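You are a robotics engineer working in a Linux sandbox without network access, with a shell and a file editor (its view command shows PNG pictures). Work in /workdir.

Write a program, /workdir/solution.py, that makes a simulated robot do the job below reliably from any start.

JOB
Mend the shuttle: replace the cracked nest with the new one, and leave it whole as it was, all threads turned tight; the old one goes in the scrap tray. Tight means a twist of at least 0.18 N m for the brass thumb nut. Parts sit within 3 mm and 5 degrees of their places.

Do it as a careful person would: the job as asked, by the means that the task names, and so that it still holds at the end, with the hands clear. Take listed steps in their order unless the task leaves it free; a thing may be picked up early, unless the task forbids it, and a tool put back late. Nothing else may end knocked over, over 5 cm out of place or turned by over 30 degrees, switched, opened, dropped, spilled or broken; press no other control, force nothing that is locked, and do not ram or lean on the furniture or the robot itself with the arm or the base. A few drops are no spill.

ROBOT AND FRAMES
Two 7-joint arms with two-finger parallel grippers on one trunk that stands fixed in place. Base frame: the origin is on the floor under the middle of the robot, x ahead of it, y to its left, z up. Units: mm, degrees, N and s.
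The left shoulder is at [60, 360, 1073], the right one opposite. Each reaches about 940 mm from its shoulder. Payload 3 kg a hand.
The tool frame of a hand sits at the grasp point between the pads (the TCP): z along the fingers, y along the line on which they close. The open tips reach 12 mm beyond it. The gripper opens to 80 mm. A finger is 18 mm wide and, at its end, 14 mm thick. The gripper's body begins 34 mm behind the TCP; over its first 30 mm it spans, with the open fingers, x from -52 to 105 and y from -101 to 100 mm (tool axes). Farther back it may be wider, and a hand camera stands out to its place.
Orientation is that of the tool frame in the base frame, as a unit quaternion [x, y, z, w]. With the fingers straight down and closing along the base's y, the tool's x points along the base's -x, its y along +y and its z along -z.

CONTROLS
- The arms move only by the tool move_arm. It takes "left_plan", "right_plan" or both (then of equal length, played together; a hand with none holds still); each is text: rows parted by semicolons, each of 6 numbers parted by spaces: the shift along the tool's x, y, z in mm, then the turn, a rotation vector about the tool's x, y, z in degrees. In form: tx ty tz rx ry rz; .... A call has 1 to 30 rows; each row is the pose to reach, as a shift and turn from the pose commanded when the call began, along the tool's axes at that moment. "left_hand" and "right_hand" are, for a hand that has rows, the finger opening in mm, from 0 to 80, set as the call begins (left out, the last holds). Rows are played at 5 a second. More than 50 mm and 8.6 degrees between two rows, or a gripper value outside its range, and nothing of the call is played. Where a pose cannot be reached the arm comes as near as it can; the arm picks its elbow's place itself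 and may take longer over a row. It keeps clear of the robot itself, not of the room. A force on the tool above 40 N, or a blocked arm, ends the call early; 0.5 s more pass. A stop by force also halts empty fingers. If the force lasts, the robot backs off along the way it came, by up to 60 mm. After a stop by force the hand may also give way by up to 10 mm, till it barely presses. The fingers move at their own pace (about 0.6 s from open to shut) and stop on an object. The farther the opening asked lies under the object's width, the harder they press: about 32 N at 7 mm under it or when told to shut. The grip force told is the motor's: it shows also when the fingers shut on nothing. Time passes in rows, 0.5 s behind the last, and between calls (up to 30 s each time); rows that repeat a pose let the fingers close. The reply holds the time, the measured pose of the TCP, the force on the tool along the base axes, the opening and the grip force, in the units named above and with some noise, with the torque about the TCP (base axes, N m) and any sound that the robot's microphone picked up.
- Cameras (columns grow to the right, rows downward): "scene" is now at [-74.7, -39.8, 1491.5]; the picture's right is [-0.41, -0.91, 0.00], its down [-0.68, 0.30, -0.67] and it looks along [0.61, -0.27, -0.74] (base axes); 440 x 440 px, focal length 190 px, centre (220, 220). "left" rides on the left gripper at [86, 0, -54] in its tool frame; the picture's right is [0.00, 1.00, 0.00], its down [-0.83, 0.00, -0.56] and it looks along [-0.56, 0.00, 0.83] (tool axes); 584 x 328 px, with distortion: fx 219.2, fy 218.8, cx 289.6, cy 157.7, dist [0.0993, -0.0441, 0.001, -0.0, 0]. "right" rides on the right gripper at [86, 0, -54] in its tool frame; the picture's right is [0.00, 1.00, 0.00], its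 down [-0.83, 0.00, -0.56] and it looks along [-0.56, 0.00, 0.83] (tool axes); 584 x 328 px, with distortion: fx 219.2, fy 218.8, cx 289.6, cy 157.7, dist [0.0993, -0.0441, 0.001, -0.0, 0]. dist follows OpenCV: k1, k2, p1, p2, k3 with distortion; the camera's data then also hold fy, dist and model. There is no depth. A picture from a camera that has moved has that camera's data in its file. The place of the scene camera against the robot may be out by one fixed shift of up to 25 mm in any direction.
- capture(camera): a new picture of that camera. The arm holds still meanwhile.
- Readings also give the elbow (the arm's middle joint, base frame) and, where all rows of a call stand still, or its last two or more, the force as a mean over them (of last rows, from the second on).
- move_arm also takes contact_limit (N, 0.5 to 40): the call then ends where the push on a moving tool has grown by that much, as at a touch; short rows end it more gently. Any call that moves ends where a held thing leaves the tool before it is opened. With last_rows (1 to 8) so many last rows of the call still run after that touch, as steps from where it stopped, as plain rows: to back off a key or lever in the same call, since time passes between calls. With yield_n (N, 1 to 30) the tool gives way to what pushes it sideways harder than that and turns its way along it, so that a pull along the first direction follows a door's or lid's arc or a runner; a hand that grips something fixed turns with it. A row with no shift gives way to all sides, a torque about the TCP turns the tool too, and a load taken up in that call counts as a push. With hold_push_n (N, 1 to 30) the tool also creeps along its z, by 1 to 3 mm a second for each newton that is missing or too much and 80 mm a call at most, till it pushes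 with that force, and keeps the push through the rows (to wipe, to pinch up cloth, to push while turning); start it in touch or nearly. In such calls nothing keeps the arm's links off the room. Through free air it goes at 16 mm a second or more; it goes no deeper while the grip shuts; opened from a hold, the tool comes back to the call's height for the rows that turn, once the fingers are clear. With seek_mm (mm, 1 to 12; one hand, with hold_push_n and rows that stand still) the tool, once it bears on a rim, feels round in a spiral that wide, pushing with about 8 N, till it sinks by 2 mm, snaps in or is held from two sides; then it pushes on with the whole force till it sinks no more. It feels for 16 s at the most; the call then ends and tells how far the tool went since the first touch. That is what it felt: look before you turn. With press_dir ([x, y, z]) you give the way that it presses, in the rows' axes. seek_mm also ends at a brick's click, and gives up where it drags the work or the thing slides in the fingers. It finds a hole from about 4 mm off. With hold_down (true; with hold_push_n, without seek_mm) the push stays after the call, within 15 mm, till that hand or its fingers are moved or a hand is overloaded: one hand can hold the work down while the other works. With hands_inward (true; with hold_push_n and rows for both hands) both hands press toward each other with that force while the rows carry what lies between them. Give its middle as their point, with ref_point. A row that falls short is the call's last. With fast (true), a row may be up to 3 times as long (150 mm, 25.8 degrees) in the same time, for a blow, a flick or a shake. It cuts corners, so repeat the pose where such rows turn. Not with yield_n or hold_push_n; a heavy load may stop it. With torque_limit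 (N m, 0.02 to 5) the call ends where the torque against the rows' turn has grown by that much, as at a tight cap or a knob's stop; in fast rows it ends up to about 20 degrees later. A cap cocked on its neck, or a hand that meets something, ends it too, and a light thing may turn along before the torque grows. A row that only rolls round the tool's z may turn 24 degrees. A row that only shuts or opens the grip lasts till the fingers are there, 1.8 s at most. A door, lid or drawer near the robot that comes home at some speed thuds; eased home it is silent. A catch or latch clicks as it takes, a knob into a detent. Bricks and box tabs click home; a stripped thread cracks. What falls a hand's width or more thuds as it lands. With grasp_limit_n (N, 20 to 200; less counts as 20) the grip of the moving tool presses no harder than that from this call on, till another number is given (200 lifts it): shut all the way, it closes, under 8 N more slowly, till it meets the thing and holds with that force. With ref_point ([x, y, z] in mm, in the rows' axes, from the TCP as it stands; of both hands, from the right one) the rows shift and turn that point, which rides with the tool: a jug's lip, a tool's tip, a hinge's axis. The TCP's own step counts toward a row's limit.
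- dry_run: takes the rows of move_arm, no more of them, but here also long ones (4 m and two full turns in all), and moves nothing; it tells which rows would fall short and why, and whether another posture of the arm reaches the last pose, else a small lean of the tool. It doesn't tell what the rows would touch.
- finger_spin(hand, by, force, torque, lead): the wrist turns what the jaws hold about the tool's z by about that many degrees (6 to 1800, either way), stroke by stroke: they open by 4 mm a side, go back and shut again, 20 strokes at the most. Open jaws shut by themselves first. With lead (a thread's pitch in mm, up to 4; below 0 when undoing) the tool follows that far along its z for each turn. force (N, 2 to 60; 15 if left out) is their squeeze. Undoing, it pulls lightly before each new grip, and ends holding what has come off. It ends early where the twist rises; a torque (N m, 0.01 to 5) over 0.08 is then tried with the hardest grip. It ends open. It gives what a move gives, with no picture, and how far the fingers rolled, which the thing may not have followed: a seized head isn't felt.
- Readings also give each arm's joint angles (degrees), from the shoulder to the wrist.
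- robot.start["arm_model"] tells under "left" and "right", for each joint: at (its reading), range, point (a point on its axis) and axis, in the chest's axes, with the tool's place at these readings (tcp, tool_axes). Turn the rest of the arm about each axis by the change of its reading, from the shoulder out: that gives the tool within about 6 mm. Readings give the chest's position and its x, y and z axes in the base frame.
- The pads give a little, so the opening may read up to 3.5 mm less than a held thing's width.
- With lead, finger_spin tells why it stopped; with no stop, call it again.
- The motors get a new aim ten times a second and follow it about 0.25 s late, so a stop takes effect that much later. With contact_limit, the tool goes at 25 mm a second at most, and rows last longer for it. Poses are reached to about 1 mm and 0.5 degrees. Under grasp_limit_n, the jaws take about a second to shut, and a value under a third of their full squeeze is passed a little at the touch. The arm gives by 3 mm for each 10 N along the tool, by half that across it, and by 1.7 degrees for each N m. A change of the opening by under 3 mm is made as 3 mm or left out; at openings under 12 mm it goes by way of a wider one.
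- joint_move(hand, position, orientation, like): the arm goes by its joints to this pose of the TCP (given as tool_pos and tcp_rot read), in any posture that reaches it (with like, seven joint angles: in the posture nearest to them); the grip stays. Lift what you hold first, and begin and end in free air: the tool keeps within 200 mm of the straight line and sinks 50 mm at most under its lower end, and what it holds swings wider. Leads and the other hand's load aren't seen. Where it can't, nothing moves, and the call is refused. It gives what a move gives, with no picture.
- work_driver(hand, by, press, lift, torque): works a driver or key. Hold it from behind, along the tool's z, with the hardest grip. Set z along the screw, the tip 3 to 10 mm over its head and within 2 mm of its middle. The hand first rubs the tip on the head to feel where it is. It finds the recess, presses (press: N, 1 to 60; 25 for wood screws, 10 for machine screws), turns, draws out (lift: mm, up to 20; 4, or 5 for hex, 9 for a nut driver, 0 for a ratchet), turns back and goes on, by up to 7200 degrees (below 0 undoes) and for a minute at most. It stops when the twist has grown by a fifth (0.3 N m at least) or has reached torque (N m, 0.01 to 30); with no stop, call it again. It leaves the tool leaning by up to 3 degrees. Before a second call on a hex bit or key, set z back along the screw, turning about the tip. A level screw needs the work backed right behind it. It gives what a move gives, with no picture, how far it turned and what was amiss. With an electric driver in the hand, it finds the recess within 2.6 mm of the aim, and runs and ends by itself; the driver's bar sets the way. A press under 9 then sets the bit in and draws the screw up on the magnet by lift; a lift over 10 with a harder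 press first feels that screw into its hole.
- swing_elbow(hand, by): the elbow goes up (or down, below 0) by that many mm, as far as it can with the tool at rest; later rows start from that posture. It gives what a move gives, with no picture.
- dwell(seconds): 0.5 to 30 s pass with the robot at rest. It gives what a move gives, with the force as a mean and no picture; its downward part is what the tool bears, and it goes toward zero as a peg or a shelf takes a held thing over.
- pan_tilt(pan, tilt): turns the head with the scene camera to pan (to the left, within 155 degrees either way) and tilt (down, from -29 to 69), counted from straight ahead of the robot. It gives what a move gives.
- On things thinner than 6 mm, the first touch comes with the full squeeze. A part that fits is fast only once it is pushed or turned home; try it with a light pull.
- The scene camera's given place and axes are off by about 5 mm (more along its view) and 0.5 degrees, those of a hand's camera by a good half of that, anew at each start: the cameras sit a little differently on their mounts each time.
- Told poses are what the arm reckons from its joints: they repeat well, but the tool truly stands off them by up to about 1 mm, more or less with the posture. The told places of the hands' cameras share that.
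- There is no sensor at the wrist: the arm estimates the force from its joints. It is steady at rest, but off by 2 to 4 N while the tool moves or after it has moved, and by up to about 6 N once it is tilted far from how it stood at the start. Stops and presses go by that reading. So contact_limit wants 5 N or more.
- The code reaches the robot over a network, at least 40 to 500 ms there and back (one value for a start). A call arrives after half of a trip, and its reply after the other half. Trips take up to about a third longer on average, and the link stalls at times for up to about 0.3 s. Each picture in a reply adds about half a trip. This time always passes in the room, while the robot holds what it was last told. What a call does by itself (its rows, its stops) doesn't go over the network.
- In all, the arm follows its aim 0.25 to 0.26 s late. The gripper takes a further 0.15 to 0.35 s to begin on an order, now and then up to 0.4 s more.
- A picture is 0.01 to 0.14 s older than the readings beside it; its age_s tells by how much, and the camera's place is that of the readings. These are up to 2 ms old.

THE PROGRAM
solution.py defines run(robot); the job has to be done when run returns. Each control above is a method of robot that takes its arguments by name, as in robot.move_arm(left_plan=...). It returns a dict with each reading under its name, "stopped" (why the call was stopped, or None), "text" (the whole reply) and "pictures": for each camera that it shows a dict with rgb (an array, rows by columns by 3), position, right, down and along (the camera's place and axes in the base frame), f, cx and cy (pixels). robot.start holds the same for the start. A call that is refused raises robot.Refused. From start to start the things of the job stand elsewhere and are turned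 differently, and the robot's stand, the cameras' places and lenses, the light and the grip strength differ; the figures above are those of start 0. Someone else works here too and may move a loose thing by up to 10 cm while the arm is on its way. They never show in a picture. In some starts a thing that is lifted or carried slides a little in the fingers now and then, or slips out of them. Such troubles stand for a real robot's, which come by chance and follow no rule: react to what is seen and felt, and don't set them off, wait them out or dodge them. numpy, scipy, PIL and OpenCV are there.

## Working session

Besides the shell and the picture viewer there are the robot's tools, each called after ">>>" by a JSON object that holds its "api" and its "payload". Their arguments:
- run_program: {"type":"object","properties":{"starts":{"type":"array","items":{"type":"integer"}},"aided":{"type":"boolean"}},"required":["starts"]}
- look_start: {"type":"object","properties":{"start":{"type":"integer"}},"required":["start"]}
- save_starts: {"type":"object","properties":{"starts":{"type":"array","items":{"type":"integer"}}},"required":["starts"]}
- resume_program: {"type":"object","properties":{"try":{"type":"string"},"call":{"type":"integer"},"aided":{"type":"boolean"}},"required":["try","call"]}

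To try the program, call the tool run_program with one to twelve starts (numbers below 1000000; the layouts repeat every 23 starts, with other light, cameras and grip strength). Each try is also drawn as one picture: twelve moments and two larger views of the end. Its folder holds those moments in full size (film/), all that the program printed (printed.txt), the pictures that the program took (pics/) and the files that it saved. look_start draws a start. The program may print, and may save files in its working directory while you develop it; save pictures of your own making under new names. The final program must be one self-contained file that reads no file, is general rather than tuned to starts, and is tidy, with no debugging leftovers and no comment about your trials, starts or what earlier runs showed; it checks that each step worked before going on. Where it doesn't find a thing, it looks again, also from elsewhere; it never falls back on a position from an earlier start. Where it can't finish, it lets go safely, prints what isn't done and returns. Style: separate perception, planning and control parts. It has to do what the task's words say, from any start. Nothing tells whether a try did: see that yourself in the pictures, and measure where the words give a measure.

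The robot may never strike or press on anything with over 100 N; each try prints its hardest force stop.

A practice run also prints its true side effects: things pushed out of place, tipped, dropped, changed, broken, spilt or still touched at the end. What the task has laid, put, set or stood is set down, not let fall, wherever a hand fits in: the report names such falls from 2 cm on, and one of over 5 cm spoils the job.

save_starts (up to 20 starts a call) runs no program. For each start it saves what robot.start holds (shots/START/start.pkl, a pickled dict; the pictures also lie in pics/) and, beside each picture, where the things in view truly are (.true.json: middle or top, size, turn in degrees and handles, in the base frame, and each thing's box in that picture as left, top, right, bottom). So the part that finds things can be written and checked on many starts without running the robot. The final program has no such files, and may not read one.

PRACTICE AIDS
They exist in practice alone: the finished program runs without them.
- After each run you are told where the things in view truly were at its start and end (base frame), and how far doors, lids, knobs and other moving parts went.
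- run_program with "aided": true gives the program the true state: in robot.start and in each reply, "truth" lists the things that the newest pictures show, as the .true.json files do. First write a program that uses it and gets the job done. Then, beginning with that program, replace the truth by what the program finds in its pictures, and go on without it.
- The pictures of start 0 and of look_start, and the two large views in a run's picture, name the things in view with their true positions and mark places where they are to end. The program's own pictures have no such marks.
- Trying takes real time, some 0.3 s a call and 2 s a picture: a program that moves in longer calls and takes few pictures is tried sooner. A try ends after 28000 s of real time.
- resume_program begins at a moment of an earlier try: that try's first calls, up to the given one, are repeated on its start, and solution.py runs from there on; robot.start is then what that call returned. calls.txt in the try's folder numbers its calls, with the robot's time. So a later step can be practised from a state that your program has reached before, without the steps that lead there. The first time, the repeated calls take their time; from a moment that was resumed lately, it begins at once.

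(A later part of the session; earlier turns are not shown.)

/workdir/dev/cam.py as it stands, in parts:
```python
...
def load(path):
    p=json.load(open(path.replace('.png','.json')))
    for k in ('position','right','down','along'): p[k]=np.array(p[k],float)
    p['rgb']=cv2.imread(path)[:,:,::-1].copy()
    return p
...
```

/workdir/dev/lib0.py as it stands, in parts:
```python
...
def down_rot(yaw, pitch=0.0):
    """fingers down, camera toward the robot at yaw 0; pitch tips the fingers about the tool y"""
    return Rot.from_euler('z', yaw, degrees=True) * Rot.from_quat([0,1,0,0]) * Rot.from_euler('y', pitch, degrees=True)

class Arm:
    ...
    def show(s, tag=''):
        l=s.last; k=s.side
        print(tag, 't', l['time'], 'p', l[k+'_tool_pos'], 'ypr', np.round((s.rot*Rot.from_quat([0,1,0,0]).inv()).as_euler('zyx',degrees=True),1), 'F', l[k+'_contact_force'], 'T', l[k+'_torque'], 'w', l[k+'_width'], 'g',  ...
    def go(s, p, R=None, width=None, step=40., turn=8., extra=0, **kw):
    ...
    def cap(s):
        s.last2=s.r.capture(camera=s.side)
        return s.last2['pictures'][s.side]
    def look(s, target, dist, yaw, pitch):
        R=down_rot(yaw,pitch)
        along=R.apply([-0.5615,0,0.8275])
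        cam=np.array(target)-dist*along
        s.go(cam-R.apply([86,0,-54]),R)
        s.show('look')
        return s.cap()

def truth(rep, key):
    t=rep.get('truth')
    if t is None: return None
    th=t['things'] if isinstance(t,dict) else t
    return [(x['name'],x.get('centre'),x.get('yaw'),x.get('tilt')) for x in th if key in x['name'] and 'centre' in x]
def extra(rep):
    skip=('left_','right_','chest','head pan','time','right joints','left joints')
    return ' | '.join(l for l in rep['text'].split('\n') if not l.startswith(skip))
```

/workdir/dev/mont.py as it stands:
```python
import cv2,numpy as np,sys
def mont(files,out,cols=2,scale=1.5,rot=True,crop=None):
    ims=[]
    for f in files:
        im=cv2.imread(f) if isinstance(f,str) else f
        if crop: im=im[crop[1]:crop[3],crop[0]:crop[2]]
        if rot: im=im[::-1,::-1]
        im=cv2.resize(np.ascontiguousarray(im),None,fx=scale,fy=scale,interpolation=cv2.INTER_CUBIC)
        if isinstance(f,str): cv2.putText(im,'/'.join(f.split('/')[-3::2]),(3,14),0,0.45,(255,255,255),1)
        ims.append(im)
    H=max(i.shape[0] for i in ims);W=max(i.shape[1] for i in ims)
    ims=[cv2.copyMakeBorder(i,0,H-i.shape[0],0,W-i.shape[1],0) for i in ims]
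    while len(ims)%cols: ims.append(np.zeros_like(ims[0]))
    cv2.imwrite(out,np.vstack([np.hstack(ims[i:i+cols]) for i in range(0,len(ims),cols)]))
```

>>> {"api": "run_program", "payload": {"starts": [0], "aided": true}}

```text
start 0: the program ran to its end; ended at 41 s after 33 calls; force stops 0; side effects: nest nut is still touched; pressed on panel door with the arm or base; picture: runs/004_start0/film.png
truly, at the start (base frame, mm): new nest middle [642.0, -404.0, 732.0], turned 47.0 degrees; brass thumb nut middle [770.0, -207.0, 765.0], turned -90.0 degrees; brass thumb nut middle [770.0, -283.0, 765.0], turned -90.0 degrees; cracked nest middle [770.0, -245.0, 744.0], turned -90.0 degrees; scrap tray top [716.0, 1.0, 724.0], turned -91.0 degrees; white plug middle [605.0, 142.0, 726.0], turned 180.0 degrees; white plug middle [651.0, 142.0, 726.0], turned -180.0 degrees; scrap tray middle [716.0, 1.0, 740.0], turned -91.0 degrees; white test lead middle [628.0, 259.0, 722.0]; power lever middle [772.0, 257.0, 811.0], turned to -22.0 degrees (shut -22.0, open 22.0); green test lead middle [791.0, 106.0, 722.0]
truly, at the end (base frame, mm): new nest middle [642.0, -404.0, 732.0], turned 47.0 degrees; brass thumb nut middle [770.0, -207.0, 765.0], turned -90.0 degrees; brass thumb nut middle [770.0, -283.0, 766.0], turned 90.0 degrees; cracked nest middle [770.0, -245.0, 744.0], turned -90.0 degrees; scrap tray top [716.0, 1.0, 724.0], turned -91.0 degrees; leaflet middle [1034.0, -202.0, 853.0], turned -72.0 degrees; scrap tray middle [716.0, 1.0, 740.0], turned -91.0 degrees; white test lead middle [628.0, 259.0, 722.0]; white plug middle [605.0, 142.0, 726.0], turned 180.0 degrees; green test lead middle [791.0, 106.0, 722.0];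 green plug middle [908.0, 83.0, 726.0], turned -90.0 degrees; white plug middle [651.0, 142.0, 726.0], turned -180.0 degrees; green plug middle [908.0, 129.0, 726.0], turned -90.0 degrees
truly, parts that move: power lever turns from -22 (shut) to 22 (open) degrees: -22 at the start, -22 to -22 on the way, -22 at the end
 blocked; the commanded pose is now the measured one | fingers rolled: 0.0 | strokes: 0 ['chest axes', 'head pan, tilt', 'hardest press of base, trunk or arm so far', 'stops so far', 'fingers rolled', 'strokes', 'truth', 'pictures']
[('brass thumb nut', [770.0, -207.0, 765.0], -90.0, 0), ('brass thumb nut', [770.0, -283.0, 766.0], 87.0, 0)]
spin t 37.4 p [770.1, -282.8, 769.8] ypr [177.9  -0.3  -0.6] F [0.3, -22.0, 3.7] T [0.18, -0.24, 0.04] w 27.0 g 32.1 j [-19.8, 59.7, 33.6, 82.0, -39.3, 50.0, -151.6] stop the arm was blocked; the commanded pose is now the measured one
the right forearm leant on something, up to 82 N | hardest press of base, trunk or arm so far: 93 N | stops so far: 6 | stopped: the arm was blocked; the commanded pose is now the measured one | fingers rolled: 0.0 | strokes: 0 ['chest axes', 'head pan, tilt', 'hardest press of base, trunk or arm so far', 'stops so far', 'fingers rolled', 'strokes', 'truth', 'pictures']
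[('brass thumb nut', [770.0, -207.0, 765.0], -90.0, 0), ('brass thumb nut', [770.0, -283.0, 766.0], 88.0, 0)]
spin t 38.9 p [770.1, -282.8, 769.8] ypr [179.1  -0.3  -0.6] F [2.1, -21.3, 1.1] T [0.36, -0.24, 0.07] w 27.0 g 31.5 j [-20.0, 59.7, 33.7, 82.1, -39.5, 49.9, -152.7] stop the arm was blocked; the commanded pose is now the measured one
the right forearm leant on something, up to 97 N | hardest press of base, trunk or arm so far: 96 N | stops so far: 7 | stopped: the arm was blocked; the commanded pose is now the measured one | fingers rolled: 0.0 | strokes: 0 ['chest axes', 'head pan, tilt', 'hardest press of base, trunk or arm so far', 'stops so far', 'fingers rolled', 'strokes', 'truth', 'pictures']
[('brass thumb nut', [770.0, -207.0, 765.0], -90.0, 0), ('brass thumb nut', [770.0, -283.0, 766.0], 89.0, 0)]
spin t 40.5 p [769.9, -282.8, 769.8] ypr [-179.8   -0.5   -0.6] F [8.2, -18.5, 3.6] T [0.09, -0.01, 0.07] w 27.0 g 31.0 j [-19.7, 59.6, 33.5, 82.1, -39.2, 49.9, -154.0] stop the arm was blocked; the commanded pose is now the measured one
the right forearm leant on something, up to 93 N | hardest press of base, trunk or arm so far: 96 N | stops so far: 8 | stopped: the arm was blocked; the commanded pose is now the measured one | fingers rolled: 0.0 | strokes: 0 ['chest axes', 'head pan, tilt', 'hardest press of base, trunk or arm so far', 'stops so far', 'fingers rolled', 'strokes', 'truth', 'pictures']
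[('brass thumb nut', [770.0, -207.0, 765.0], -90.0, 0), ('brass thumb nut', [770.0, -283.0, 766.0], 90.0, 0)]
```

```bash
cd /workdir; cut -c1-420 runs/004_start0/printed.txt | head -40
```

```text
[900, -343, 736] 0 right hand would fall short: row 1 (row 1: the arm is stretched; short by 49.0 mm and 0.0 degrees; no clear posture reaches the last pose from here) ['stopped', 'text', 'right hand would fall short', 'truth', 'pictures']
[900, -343, 736] 52 right hand would fall short: row 1 (row 1: the arm is stretched; short by 50.0 mm and 4.0 degrees; no clear posture reaches the last pose from here) ['stopped', 'text', 'right hand would fall short', 'truth', 'pictures']
[900, -343, 736] -38 right hand would fall short: row 1 (row 1: the arm is stretched; short by 50.0 mm and 3.0 degrees; no clear posture reaches the last pose from here) ['stopped', 'text', 'right hand would fall short', 'truth', 'pictures']
[920, -343, 800] 0 right hand would fall short: row 1 (row 1: the arm is stretched; short by 62.0 mm and 0.0 degrees; no clear posture reaches the last pose from here) ['stopped', 'text', 'right hand would fall short', 'truth', 'pictures']
[878, -218, 736] 40 right hand would fall short: row 1 (row 1: the arm is stretched; short by 40.0 mm and 3.0 degrees; no clear posture reaches the last pose from here) ['stopped', 'text', 'right hand would fall short', 'truth', 'pictures']
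[845, -47, 800] 0 right hand would fall short: row 1 (row 1: the arm is stretched; short by 47.0 mm and 0.0 degrees; no clear posture reaches the last pose from here) ['stopped', 'text', 'right hand would fall short', 'truth', 'pictures']
[813, 0, 800] 0 right hand would fall short: row 1 (row 1: the arm is stretched; short by 36.0 mm and 0.0 degrees; no clear posture reaches the last pose from here) ['stopped', 'text', 'right hand would fall short', 'truth', 'pictures']
[960, -300, 740] 0 right hand would fall short: row 1 (row 1: the arm is stretched; short by 118.0 mm and 0.0 degrees; no clear posture reaches the last pose from here) ['stopped', 'text', 'right hand would fall short', 'truth', 'pictures']
 t 5.2 p [769.7, -282.5, 830.2] ypr [ 0.   0.2 -0. ] F [-1.3, 1.0, -0.3] T [0.06, -0.24, 0.1] w 46.0 g 0.1 j [1.2, 46.5, 6.3, 85.4, -6.1, 48.6, 9.6] stop None
 t 6.4 p [770.7, -283.1, 791.0] ypr [ 0.  0. -0.] F [-0.6, -0.4, -0.7] T [0.12, -0.07, 0.15] w 46.0 g 0.0 j [1.4, 50.7, 5.8, 84.3, -6.4, 45.3, 9.6] stop None
 t 7.9 p [770.2, -282.9, 769.1] ypr [ 0.  0. -0.] F [-0.2, 0.2, 0.7] T [0.05, 0.0, 0.08] w 46.0 g 0.1 j [1.6, 53.1, 5.6, 83.4, -6.5, 43.8, 9.7] stop None
grip t 10.2 p [770.1, -282.9, 769.1] ypr [ 0.  0. -0.] F [-2.0, -0.2, 2.3] T [0.1, 0.02, 0.09] w 27.0 g 31.4 j [1.6, 53.1, 5.6, 83.4, -6.5, 43.7, 9.7] stop None
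[{'name': 'new nest', 'centre': [642.0, -404.0, 732.0], 'size': [104.0, 40.0, 24.0], 'yaw': 47.0, 'tilt': 0, 'foot_top_z': [720.0, 744.0]}, {'name': 'brass thumb nut', 'centre': [770.0, -207.0, 765.0], 'size': [28.0, 28.0, 18.0], 'yaw': -90.0, 'tilt': 0, 'foot_top_z': [756.0, 774.0]}, {'name': 'brass thumb nut', 'centre': [770.0, -283.0, 765.0], 'size': [28.0, 28.0, 18.0], 'yaw': -90.0, 'tilt': 0, 'foot_top_z': [756.
spin t 18.1 p [770.1, -282.9, 769.7] ypr [164.8  -0.3  -0. ] F [1.4, 0.4, -0.6] T [0.07, 0.1, -0.01] w 27.0 g 31.3 j [-19.1, 59.3, 32.6, 82.0, -37.6, 49.5, -139.3] stop the arm was blocked; the commanded pose is now the measured one
the right forearm leant on something, up to 72 N | hardest press of base, trunk or arm so far: 72 N | stops so far: 1 | stopped: the arm was blocked; the commanded pose is now the measured one | fingers rolled: -154.0 | strokes: 2 ['chest axes', 'head pan, tilt', 'hardest press of base, trunk or arm so far', 'stops so far', 'fingers rolled', 'strokes', 'truth', 'pictures']
[('brass thumb nut', [770.0, -207.0, 765.0], -90.0, 0), ('brass thumb nut', [770.0, -283.0, 766.0], 75.0, 0)]
spin t 24.2 p [770.1, -282.9, 769.8] ypr [170.5  -0.2  -0.5] F [2.0, 2.8, 1.0] T [0.11, 0.03, 0.17] w 27.0 g 31.8 j [-19.2, 59.6, 33.1, 81.7, -38.5, 50.0, -144.6] stop the arm was blocked (forearm on something outside); the commanded pose is now the measured one
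the right forearm leant on something, up to 88 N | hardest press of base, trunk or arm so far: 87 N | stops so far: 2 | stopped: the arm was blocked (forearm on something outside); the commanded pose is now the measured one | fingers rolled: -11.0 | strokes: 1 ['chest axes', 'head pan, tilt', 'hardest press of base, trunk or arm so far', 'stops so far', 'fingers rolled', 'strokes', 'truth', 'pictures']
[('brass thumb nut', [770.0, -207.0, 765.0], -90.0, 0), ('brass thumb nut', [770.0, -283.0, 766.0], 80.0, 0)]
spin t 28.1 p [770.1, -282.9, 769.8] ypr [171.7  -0.2  -0.5] F [0.1, 3.1, 0.4] T [-0.03, 0.02, 0.13] w 27.0 g 31.6 j [-19.3, 59.6, 33.1, 81.8, -38.6, 50.0, -145.8] stop the arm was blocked (forearm on something outside); the commanded pose is now the measured one
the right forearm leant on something, up to 86 N | hardest press of base, trunk or arm so far: 87 N | stops so far: 3 | stopped: the arm was blocked (forearm on something outside); the commanded pose is now the measured one | fingers rolled: -2.0 | strokes: 1 ['chest axes', 'head pan, tilt', 'hardest press of base, trunk or arm so far', 'stops so far', 'fingers rolled', 'strokes', 'truth', 'pictures']
[('brass thumb nut', [770.0, -207.0, 765.0], -90.0, 0), ('brass thumb nut', [770.0, -283.0, 766.0], 82.0, 0)]
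spin t 33.7 p [770.1, -282.8, 769.8] ypr [175.5  -0.3  -0.6] F [2.5, -19.4, 5.4] T [0.18, -0.08, 0.07] w 27.0 g 32.3 j [-19.7, 59.6, 33.5, 82.0, -39.2, 50.0, -149.2] stop the arm was blocked; the commanded pose is now the measured one
the right forearm leant on something, up to 94 N | hardest press of base, trunk or arm so far: 93 N | stops so far: 4 | stopped: the arm was blocked; the commanded pose is now the measured one | fingers rolled: -1.0 | strokes: 1 ['chest axes', 'head pan, tilt', 'hardest press of base, trunk or arm so far', 'stops so far', 'fingers rolled', 'strokes', 'truth', 'pictures']
[('brass thumb nut', [770.0, -207.0, 765.0], -90.0, 0), ('brass thumb nut', [770.0, -283.0, 766.0], 85.0, 0)]
spin t 35.0 p [770.1, -282.9, 769.8] ypr [176.3  -0.3  -0.7] F [-2.0, -10.9, 1.7] T [0.07, 0.0, 0.04] w 27.0 g 31.7 j [-19.6, 59.6, 33.5, 81.9, -39.1, 50.0, -150.0] stop the arm was blocked; the commanded pose is now the measured one
the right forearm leant on something, up to 82 N | hardest press of base, trunk or arm so far: 93 N | stops so far: 5 | stopped: the arm was blocked; the commanded pose is now the measured one | fingers rolled: 0.0 | strokes: 0 ['chest axes', 'head pan, tilt', 'hardest press of base, trunk or arm so far', 'stops so far', 'fingers rolled', 'strokes', 'truth', 'pictures']
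[('brass thumb nut', [770.0, -207.0, 765.0], -90.0, 0), ('brass thumb nut', [770.0, -283.0, 766.0], 87.0, 0)]
spin t 37.4 p [770.1, -282.8, 769.8] ypr [177.9  -0.3  -0.6] F [0.3, -22.0, 3.7] T [0.18, -0.24, 0.04] w 27.0 g 32.1 j [-19.8, 59.7, 33.6, 82.0, -39.3, 50.0, -151.6] stop the arm was blocked; the commanded pose is now the measured one
the right forearm leant on something, up to 82 N | hardest press of base, trunk or arm so far: 93 N | stops so far: 6 | stopped: the arm was blocked; the commanded pose is now the measured one | fingers rolled: 0.0 | strokes: 0 ['chest axes', 'head pan, tilt', 'hardest press of base, trunk or arm so far', 'stops so far', 'fingers rolled', 'strokes', 'truth', 'pictures']
[('brass thumb nut', [770.0, -207.0, 765.0], -90.0, 0), ('brass thumb nut', [770.0, -283.0, 766.0], 88.0, 0)]
spin t 38.9 p [770.1, -282.8, 769.8] ypr [179.1  -0.3  -0.6] F [2.1, -21.3, 1.1] T [0.36, -0.24, 0.07] w 27.0 g 31.5 j [-20.0, 59.7, 33.7, 82.1, -39.5, 49.9, -152.7] stop the arm was blocked; the commanded pose is now the measured one
the right forearm leant on something, up to 97 N | hardest press of base, trunk or arm so far: 96 N | stops so far: 7 | stopped: the arm was blocked; the commanded pose is now the measured one | fingers rolled: 0.0 | strokes: 0 ['chest axes', 'head pan, tilt', 'hardest press of base, trunk or arm so far', 'stops so far', 'fingers rolled', 'strokes', 'truth', 'pictures']
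[('brass thumb nut', [770.0, -207.0, 765.0], -90.0, 0), ('brass thumb nut', [770.0, -283.0, 766.0], 89.0, 0)]
spin t 40.5 p [769.9, -282.8, 769.8] ypr [-179.8   -0.5   -0.6] F [8.2, -18.5, 3.6] T [0.09, -0.01, 0.07] w 27.0 g 31.0 j [-19.7, 59.6, 33.5, 82.1, -39.2, 49.9, -154.0] stop the arm was blocked; the commanded pose is now the measured one
the right forearm leant on something, up to 93 N | hardest press of base, trunk or arm so far: 96 N | stops so far: 8 | stopped: the arm was blocked; the commanded pose is now the measured one | fingers rolled: 0.0 | strokes: 0 ['chest axes', 'head pan, tilt', 'hardest press of base, trunk or arm so far', 'stops so far', 'fingers rolled', 'strokes', 'truth', 'pictures']
[('brass thumb nut', [770.0, -207.0, 765.0], -90.0, 0), ('brass thumb nut', [770.0, -283.0, 766.0], 90.0, 0)]
```

View /workdir/runs/004_start0/film.png

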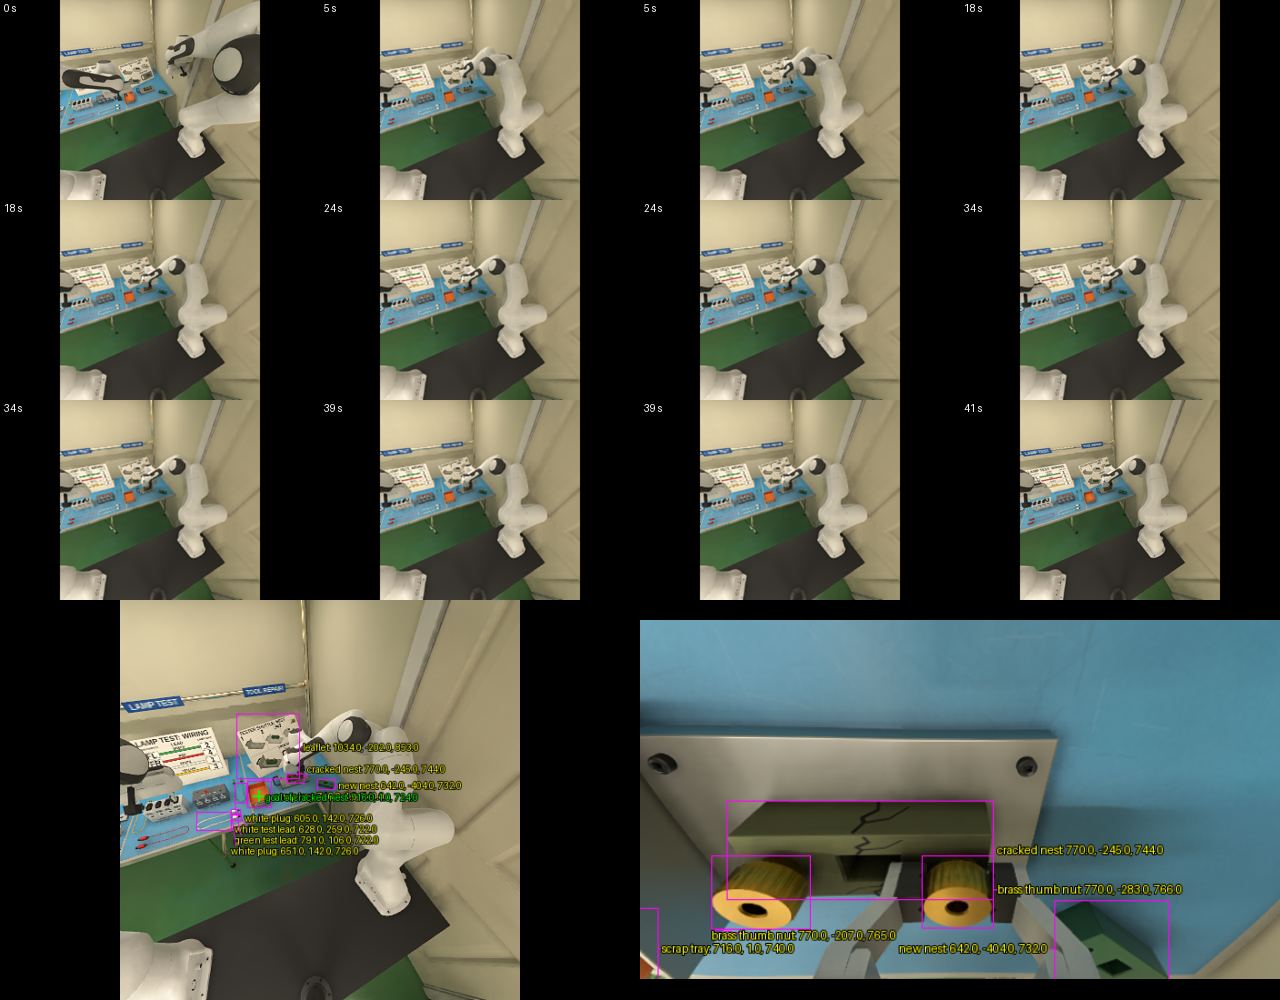

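```bash
cd /workdir; cat > dev/kin.py <<'E'
import numpy as np
from scipy.spatial.transform import Rotation as Rot
class Kin:
    def __init__(s, start, side):
        m=start['arm_model'][side]
        s.at=np.array(m['at']); s.rng=np.array(m['range']); c=np.array(start['chest position'])
        s.pt=np.array(m['point'])+c; s.ax=np.array(m['axis']); s.ax/=np.linalg.norm(s.ax,axis=1,keepdims=True)
        s.tcp=np.array(m['tcp'])+c; s.R=Rot.from_matrix(np.array(m['tool_axes']).T).as_matrix()
    def fk(s,q):
        R=np.eye(3);t=np.zeros(3);P=[];A=[]
        for i in range(7):
            p=R@s.pt[i]+t;a=R@s.ax[i];P.append(p);A.append(a)
            Q=Rot.from_rotvec(a*np.radians(q[i]-s.at[i])).as_matrix()
            R=Q@R;t=Q@(t-p)+p
        return R@s.tcp+t,R@s.R,np.array(P),np.array(A)
    def jac(s,q):
        p,R,P,A=s.fk(q)
        return p,R,np.vstack([np.cross(A,p-P).T,A.T])
E
python3 - <<'E'
import sys,pickle; sys.path.insert(0,'dev')
from kin import *
np.set_printoptions(precision=1,suppress=True)
st=pickle.load(open('shots/0/start.pkl','rb')); k=Kin(st,'right')
for q in ([1.6, 53.1, 5.6, 83.4, -6.5, 43.7, 9.7],[-19.1, 59.3, 32.6, 82.0, -37.6, 49.5, -139.3],[-9.5, 44.4, -1.2, 88.5, 16.5, 73.5, 23.6],[-3.2, 42.1, 13.2, 89.3, -12.2, 49.8, -45.5],[17.7, 42.7, -8.1, 87.5, 7.5, 50.1, 67.3]):
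    p,R,P,A=k.fk(q); print(p,'elbow',P[3],'wrist',P[4],'j7',P[6])
# predict min-norm drift for a yaw change
q=np.array([1.6, 53.1, 5.6, 83.4, -6.5, 43.7, 9.7])
for i in range(165):
    p,R,J=k.jac(q); q=q+np.degrees(np.linalg.pinv(J)@np.array([0,0,0,0,0,np.radians(1)]))
print(q)
E
cat dev/lib0.py > solution.py; cat >> solution.py <<'E'

def run(robot):
    a=Arm(robot,'right'); l=Arm(robot,'left')
    l.go([480,300,1050])
    a.last=l.last
    a.go([600,-250,1000],down_rot(0)); a.cap()
    a.go([600,-250,1000],down_rot(-90,-20)); a.show(); a.cap()
    a.go([750,-300,950],down_rot(-90,-20)); a.show(); a.cap()
    for pan in (-20,-50,-85):
        robot.pan_tilt(pan=pan,tilt=35); robot.capture(camera='scene')
    robot.pan_tilt(pan=-20,tilt=45)
    a.go([770,-283,830],down_rot(-95),width=46); a.show(); a.cap()
    a.go([770,-283,790],down_rot(-95)); a.show(); a.cap()
    a.go([770,-283,770],down_rot(-95),contact_limit=8); a.show(); a.cap()
    for k in range(14):
        r=robot.finger_spin(hand='right',by=-140,force=30,torque=0.6,lead=-1.25); a.last=r; a.show('spin'); print(extra(r), r['right_elbow'])
        a.cap(); print(truth(a.last2,'nut'))
        if 'off' in extra(r) or 'block' in extra(r): break
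        a.go(a.pos,width=38,extra=3)
        a.go(a.pos,down_rot(-95)); a.show('back')
E
```

```text
[ 770.9 -283.2  769.9] elbow [ 361.7 -343.3 1197.1] wrist [ 683.7 -298.   976.8] j7 [ 770.7 -283.2  869.9]
[ 770.1 -282.9  769.8] elbow [ 364.9 -418.3 1174.5] wrist [ 689.6 -320.5  976.5] j7 [ 769.7 -282.9  869.8]
[ 667.5 -424.5  820.1] elbow [ 336.  -407.7 1241.1] wrist [ 667.4 -471.2 1040.2] j7 [ 703.9 -457.5  907.2]
[ 757.7 -266.9  861.6] elbow [ 332.2 -356.2 1253.6] wrist [ 671.6 -287.5 1068.4] j7 [ 757.3 -266.2  961.6]
[ 756.7 -222.3  860.9] elbow [ 324.9 -287.5 1249.8] wrist [ 668.7 -233.9 1067.6] j7 [ 756.4 -222.8  960.9]
[ -19.7   60.    33.7   81.2  -38.3   50.6 -139.5]
```

>>> {"api": "run_program", "payload": {"starts": [0], "aided": true}}

```text
start 0: the program ran to its end; ended at 249 s after 76 calls; force stops 0; side effects: none; picture: runs/005_start0/film.png
truly, at the start (base frame, mm): new nest middle [642.0, -404.0, 732.0], turned 47.0 degrees; brass thumb nut middle [770.0, -207.0, 765.0], turned -90.0 degrees; brass thumb nut middle [770.0, -283.0, 765.0], turned -90.0 degrees; cracked nest middle [770.0, -245.0, 744.0], turned -90.0 degrees; scrap tray top [716.0, 1.0, 724.0], turned -91.0 degrees; white plug middle [605.0, 142.0, 726.0], turned 180.0 degrees; white plug middle [651.0, 142.0, 726.0], turned -180.0 degrees; scrap tray middle [716.0, 1.0, 740.0], turned -91.0 degrees; white test lead middle [628.0, 259.0, 722.0]; power lever middle [772.0, 257.0, 811.0], turned to -22.0 degrees (shut -22.0, open 22.0); green test lead middle [791.0, 106.0, 722.0]
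truly, at the end (base frame, mm): new nest middle [642.0, -404.0, 732.0], turned 47.0 degrees; brass thumb nut middle [770.0, -207.0, 765.0], turned -90.0 degrees; brass thumb nut middle [770.0, -283.0, 771.0], turned 72.0 degrees; cracked nest middle [770.0, -245.0, 744.0], turned -90.0 degrees; scrap tray top [716.0, 1.0, 724.0], turned -91.0 degrees; leaflet middle [1034.0, -202.0, 853.0], turned -72.0 degrees; scrap tray middle [716.0, 1.0, 740.0], turned -91.0 degrees; white test lead middle [628.0, 259.0, 722.0]; white plug middle [605.0, 142.0, 726.0], turned 180.0 degrees; green test lead middle [791.0, 106.0, 722.0]; green plug middle [908.0, 83.0, 726.0], turned -90.0 degrees; white plug middle [651.0, 142.0, 726.0], turned -180.0 degrees; green plug middle [908.0, 129.0, 726.0], turned -90.0 degrees
truly, parts that move: power lever turns from -22 (shut) to 22 (open) degrees: -22 at the start, -22 to -22 on the way, -22 at the end
0.1] T [-0.02, -0.16, 0.08] w 41.9 g 0.1 j [-3.0, 52.7, 11.4, 83.7, -13.1, 44.7, -31.6] stop None
fingers rolled: -140.0 | strokes: 2 [361.0, -359.2, 1199.9]
[('brass thumb nut', [770.0, -207.0, 765.0], -90.0, 0), ('brass thumb nut', [770.0, -283.0, 770.0], -129.0, 0)]
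back t 183.4 p [770.5, -282.3, 777.3] ypr [-94.9   0.2   0.1] F [-0.4, -1.1, -0.3] T [0.1, -0.15, 0.07] w 38.0 g 0.1 j [17.7, 53.3, -14.3, 83.3, 16.3, 45.6, 92.4] stop None
spin t 194.1 p [769.9, -283.1, 777.9] ypr [45.2  0.  -0. ] F [-1.3, -0.3, 0.2] T [0.19, -0.12, -0.03] w 41.6 g 0.1 j [-2.8, 52.6, 11.0, 83.9, -12.5, 44.7, -32.3] stop None
fingers rolled: -140.0 | strokes: 2 [360.9, -359.1, 1201.0]
[('brass thumb nut', [770.0, -207.0, 765.0], -90.0, 0), ('brass thumb nut', [770.0, -283.0, 770.0], 12.0, 0)]
back t 199.8 p [770.1, -283.6, 778.6] ypr [-95.2  -0.3   0.2] F [1.4, -0.6, 0.0] T [0.25, 0.06, -0.03] w 37.7 g 0.1 j [18.1, 53.0, -14.8, 83.8, 17.0, 45.1, 92.1] stop None
spin t 210.4 p [770.5, -282.4, 779.0] ypr [45.   0.2 -0.1] F [-0.5, 1.2, -0.6] T [0.03, -0.15, 0.08] w 41.6 g 0.1 j [-2.2, 52.6, 10.5, 83.4, -11.9, 45.3, -32.4] stop None
fingers rolled: -140.0 | strokes: 2 [361.0, -356.9, 1200.1]
[('brass thumb nut', [770.0, -207.0, 765.0], -90.0, 0), ('brass thumb nut', [770.0, -283.0, 771.0], 152.0, 0)]
back t 216.1 p [770.6, -282.1, 779.3] ypr [-94.9  -0.2  -0. ] F [0.1, -0.6, -1.0] T [0.2, -0.26, 0.02] w 37.7 g 0.1 j [18.5, 53.2, -15.2, 83.5, 17.1, 45.5, 92.0] stop None
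spin t 226.7 p [769.6, -283.4, 780.0] ypr [45.2  0.  -0. ] F [-2.0, 1.6, -0.9] T [-0.11, -0.32, 0.13] w 41.6 g 0.0 j [-2.2, 52.2, 10.3, 84.0, -11.6, 44.8, -32.8] stop None
fingers rolled: -140.0 | strokes: 2 [359.9, -357.0, 1202.9]
[('brass thumb nut', [770.0, -207.0, 765.0], -90.0, 0), ('brass thumb nut', [770.0, -283.0, 771.0], -68.0, 0)]
back t 232.5 p [769.6, -283.7, 780.4] ypr [-94.9   0.1   0.1] F [-1.0, 0.2, 0.5] T [0.08, -0.19, -0.02] w 37.7 g 0.1 j [18.6, 53.0, -15.5, 83.7, 17.5, 45.8, 91.7] stop None
spin t 243.7 p [770.3, -281.9, 780.8] ypr [45.4 -0.1 -0.1] F [-0.1, 1.5, 0.7] T [-0.06, -0.03, 0.13] w 41.6 g 0.0 j [-1.8, 52.2, 10.0, 83.9, -11.4, 44.8, -32.9] stop None
fingers rolled: -140.0 | strokes: 2 [359.7, -354.9, 1203.1]
[('brass thumb nut', [770.0, -207.0, 765.0], -90.0, 0), ('brass thumb nut', [770.0, -283.0, 771.0], 72.0, 0)]
back t 249.4 p [770.1, -282.0, 781.3] ypr [-95.3   0.1   0.1] F [-0.5, 1.1, 0.0] T [-0.01, -0.1, 0.11] w 38.5 g 0.0 j [18.9, 53.1, -15.8, 83.4, 17.7, 46.0, 92.0] stop None
```

```bash
cd /workdir; cut -c1-220 runs/005_start0/printed.txt | head -20; ls runs/005_start0/pics/*.png | head -20; python3 -c "
import sys,glob; sys.path.insert(0,'dev')
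from mont import mont
f=sorted(glob.glob('runs/005_start0/pics/*scene.png'))[1:]
mont(f,'tmp/a.png',scale=1.4,rot=False,cols=3)
f=sorted(glob.glob('runs/005_start0/pics/*right.png'))
mont(f[1:4]+f[6:8]+f[-1:],'tmp/b.png',scale=1.4,cols=2)
"
```

```text
 t 8.6 p [600.7, -249.7, 1000.0] ypr [-89.9  -0.1 -20. ] F [0.1, 1.5, 1.0] T [-0.1, -0.04, -0.04] w 80.1 g 0.0 j [19.0, 8.4, -2.2, 118.5, -21.6, 60.9, 118.8] stop None
 t 10.3 p [749.1, -300.4, 949.7] ypr [-90.2   0.3 -19.9] F [-1.0, 1.5, -1.0] T [-0.23, -0.15, -0.01] w 80.1 g 0.1 j [13.5, 34.5, -5.1, 87.6, -19.0, 63.0, 108.9] stop None
 t 18.2 p [771.4, -283.5, 830.2] ypr [-95.1  -0.1  -0.1] F [-0.4, 0.4, 0.0] T [0.05, -0.12, 0.13] w 46.0 g 0.0 j [4.2, 46.4, 2.5, 85.4, -2.5, 48.2, 102.7] stop None
 t 19.4 p [769.5, -282.4, 789.6] ypr [-94.6   0.   -0.2] F [-2.1, -0.4, -2.1] T [0.11, -0.33, 0.1] w 46.0 g 0.1 j [4.5, 50.5, 2.2, 84.6, -2.5, 45.0, 102.3] stop None
 t 20.9 p [770.4, -283.4, 770.5] ypr [-95.1   0.   -0.2] F [-1.1, 1.0, 0.9] T [0.04, -0.15, 0.11] w 46.0 g 0.1 j [4.6, 52.9, 1.9, 83.5, -2.3, 43.7, 102.6] stop None
spin t 31.6 p [770.5, -282.6, 770.8] ypr [45.   0.   0.1] F [0.2, 2.0, 0.4] T [-0.2, 0.06, 0.02] w 41.9 g 0.1 j [-13.3, 56.6, 24.8, 82.2, -28.3, 47.5, -24.0] stop None
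fingers rolled: -140.0 | strokes: 2 [365.1, -397.1, 1184.0]
[('brass thumb nut', [770.0, -207.0, 765.0], -90.0, 0), ('brass thumb nut', [770.0, -283.0, 765.0], 50.0, 0)]
back t 37.3 p [770.7, -282.5, 770.8] ypr [-94.9   0.1   0.1] F [0.1, 0.0, 0.8] T [0.04, 0.04, 0.08] w 38.0 g 0.0 j [6.8, 52.9, -0.7, 83.3, 1.0, 43.9, 100.6] stop None
spin t 47.6 p [769.8, -283.3, 771.6] ypr [45.1 -0.1 -0.2] F [-0.2, 1.1, -1.7] T [-0.01, -0.06, 0.03] w 41.6 g 0.0 j [-11.6, 55.6, 22.4, 82.9, -26.0, 46.5, -25.1] stop None
fingers rolled: -140.0 | strokes: 2 [363.8, -391.2, 1188.0]
[('brass thumb nut', [770.0, -207.0, 765.0], -90.0, 0), ('brass thumb nut', [770.0, -283.0, 766.0], -170.0, 0)]
back t 53.3 p [769.8, -283.5, 771.4] ypr [-95.3  -0.2  -0.1] F [-0.8, -0.8, 0.5] T [0.17, -0.06, 0.11] w 37.7 g 0.0 j [8.6, 52.6, -3.0, 83.9, 3.3, 43.4, 99.7] stop None
spin t 63.8 p [770.5, -282.6, 771.8] ypr [45.  -0.   0.3] F [-1.2, 0.8, 1.8] T [0.03, -0.23, 0.15] w 41.6 g 0.1 j [-10.6, 55.4, 21.0, 82.7, -23.8, 46.3, -26.3] stop None
fingers rolled: -140.0 | strokes: 2 [364.0, -387.0, 1189.1]
[('brass thumb nut', [770.0, -207.0, 765.0], -90.0, 0), ('brass thumb nut', [770.0, -283.0, 766.0], -30.0, 0)]
back t 69.5 p [770.3, -282.0, 772.2] ypr [-95.2   0.2  -0.2] F [-1.3, -1.1, 0.3] T [0.12, -0.11, 0.1] w 37.7 g 0.1 j [10.0, 52.9, -4.5, 83.3, 4.9, 44.2, 98.9] stop None
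spin t 80.1 p [769.8, -283.0, 772.8] ypr [44.8 -0.3 -0. ] F [0.0, 1.6, 0.7] T [-0.04, -0.14, 0.07] w 41.6 g 0.1 j [-9.5, 54.7, 19.6, 83.2, -22.5, 45.7, -26.6] stop None
fingers rolled: -140.0 | strokes: 2 [363.0, -383.0, 1192.0]
[('brass thumb nut', [770.0, -207.0, 765.0], -90.0, 0), ('brass thumb nut', [770.0, -283.0, 767.0], 110.0, 0)]
runs/005_start0/pics/000_left.png
runs/005_start0/pics/000_right.png
runs/005_start0/pics/000_scene.png
runs/005_start0/pics/003_right.png
runs/005_start0/pics/006_right.png
runs/005_start0/pics/008_right.png
runs/005_start0/pics/010_scene.png
runs/005_start0/pics/012_scene.png
runs/005_start0/pics/014_scene.png
runs/005_start0/pics/017_right.png
runs/005_start0/pics/019_right.png
runs/005_start0/pics/022_right.png
runs/005_start0/pics/025_right.png
runs/005_start0/pics/031_right.png
runs/005_start0/pics/037_right.png
runs/005_start0/pics/043_right.png
runs/005_start0/pics/049_right.png
runs/005_start0/pics/055_right.png
runs/005_start0/pics/060_right.png
runs/005_start0/pics/065_right.png
```

View /workdir/tmp/a.png

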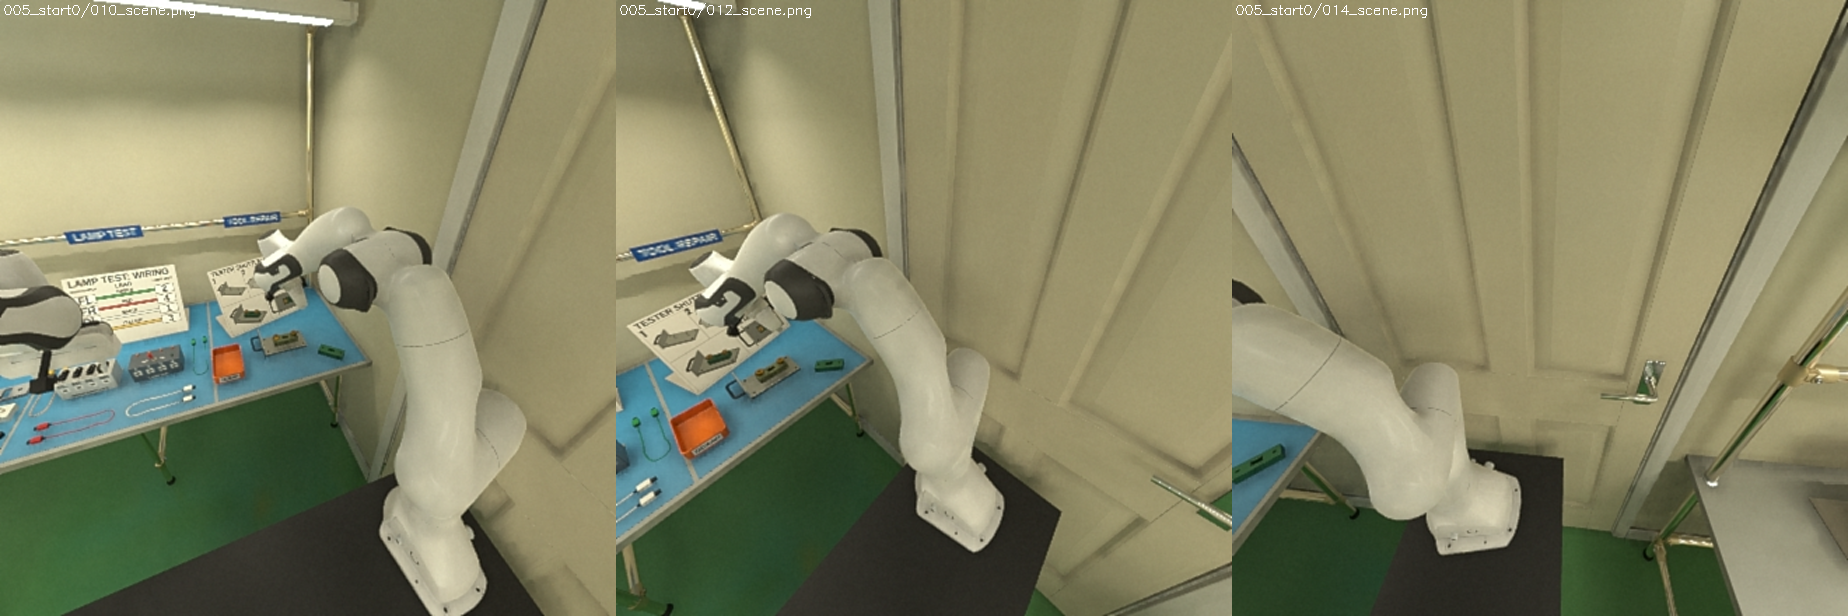

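View /workdir/tmp/b.png

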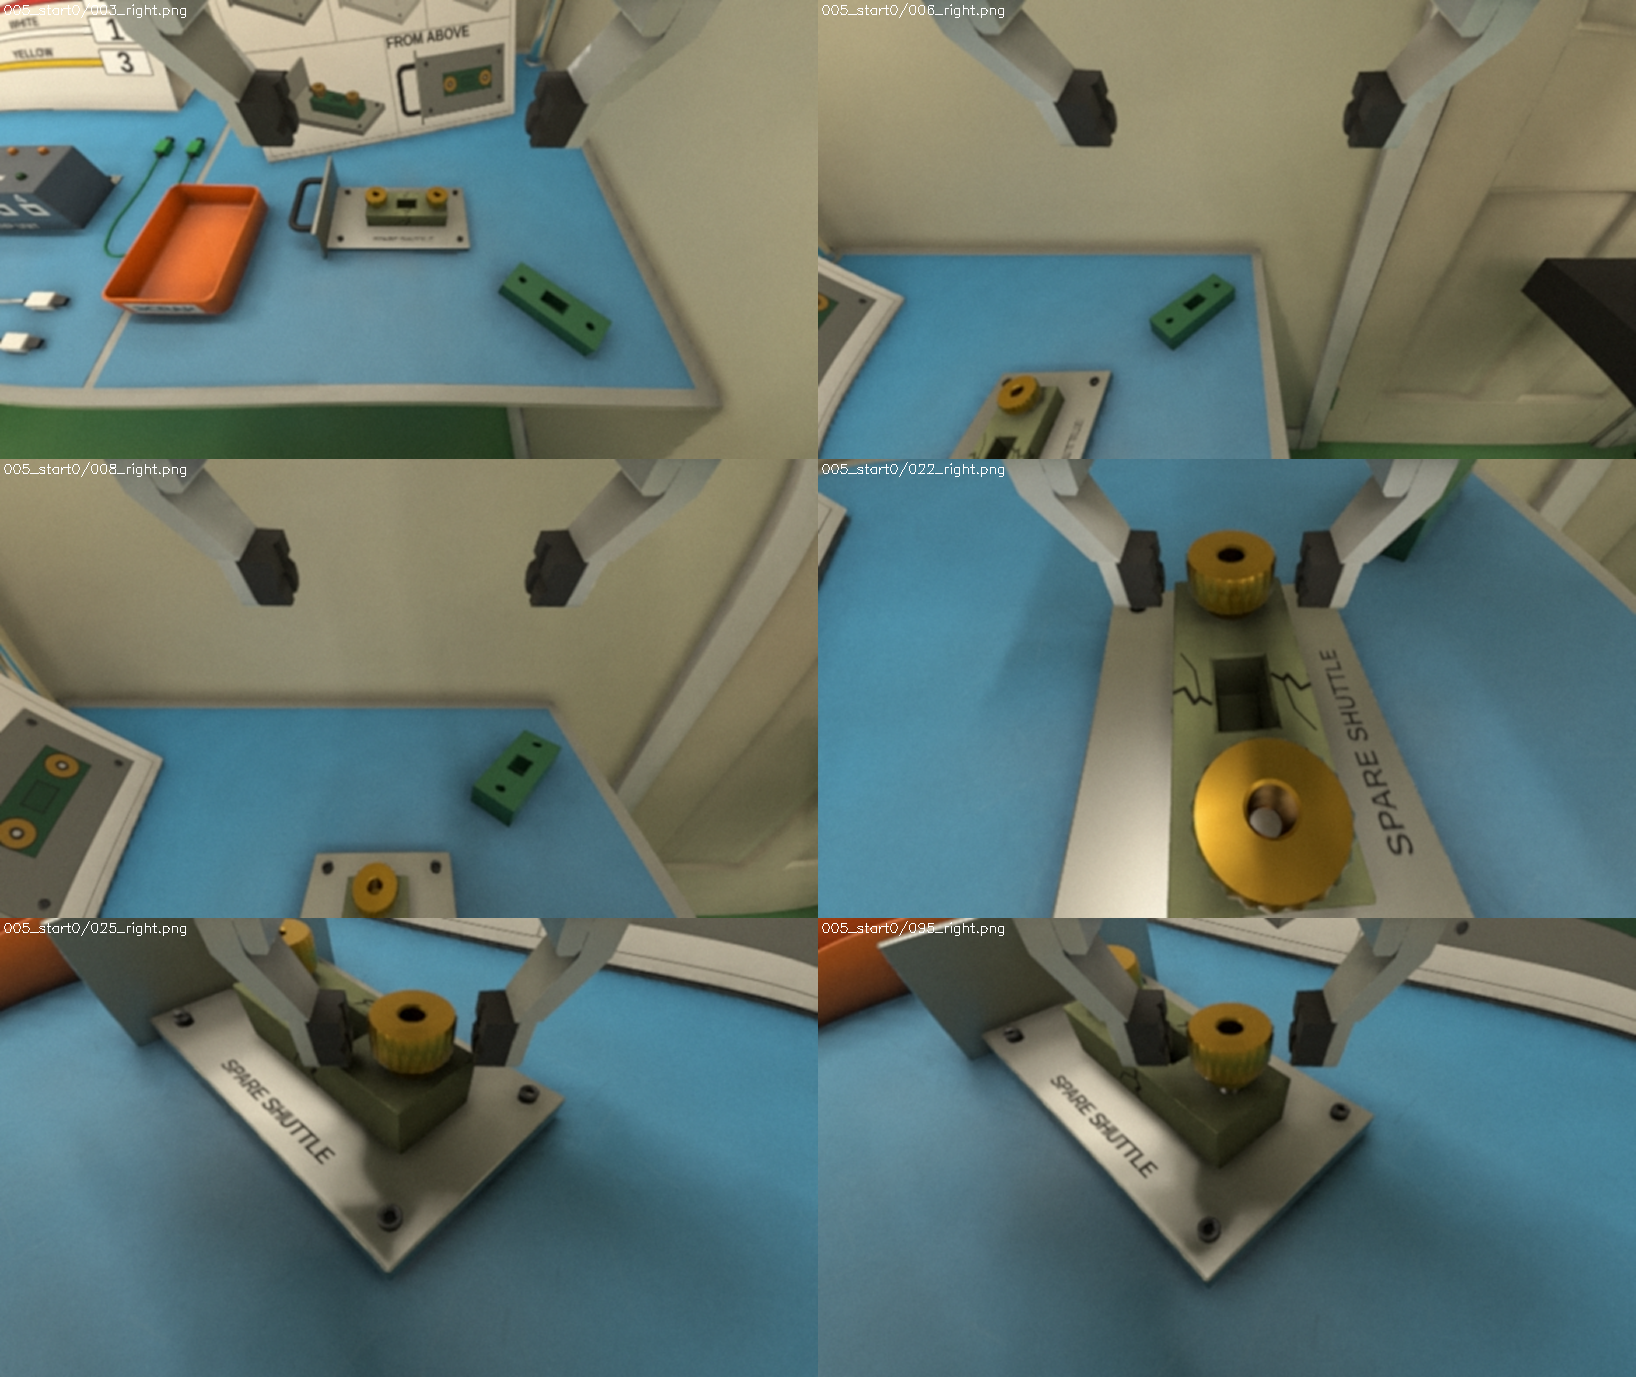

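```bash
cd /workdir; cat dev/lib0.py > solution.py; cat >> solution.py <<'E'

def run(robot):
    a=Arm(robot,'right')
    a.go([770,-283,776.5],down_rot(-95)); a.show()
    r=robot.swing_elbow(hand='right',by=-15); a.last=r; a.show('swing'); print(extra(r), r['right_elbow'])
    for k in range(6):
        r=robot.finger_spin(hand='right',by=-400,force=20,lead=-1.25); a.last=r; a.show('spin'); print(extra(r), r['right_elbow'])
        a.cap(); print(truth(a.last2,'nut'))
        if 'off' in extra(r) or 'block' in extra(r) or r['right_width']<30: break
    a.go(a.pos+[0,0,30],contact_limit=10); a.show('lift'); a.cap(); print(truth(a.last2,'nut'))
    a.go(a.pos,down_rot(0)); a.cap(); print(truth(a.last2,'nut'))
    a.go([660,-260,800]); a.cap()
    a.go([660,-260,745]); a.cap()
    a.go([660,-260,725],contact_limit=6); a.show('down'); a.cap(); print(truth(a.last2,'nut'))
    a.go(a.pos,width=45,extra=4); a.show('open'); a.cap(); print(truth(a.last2,'nut'))
    a.go([660,-260,800]); a.cap()
    a.go([770,-283,800]); a.cap()
    a.look([770,-283,760],130,0,-20)
E
```

```text
(no output)
```

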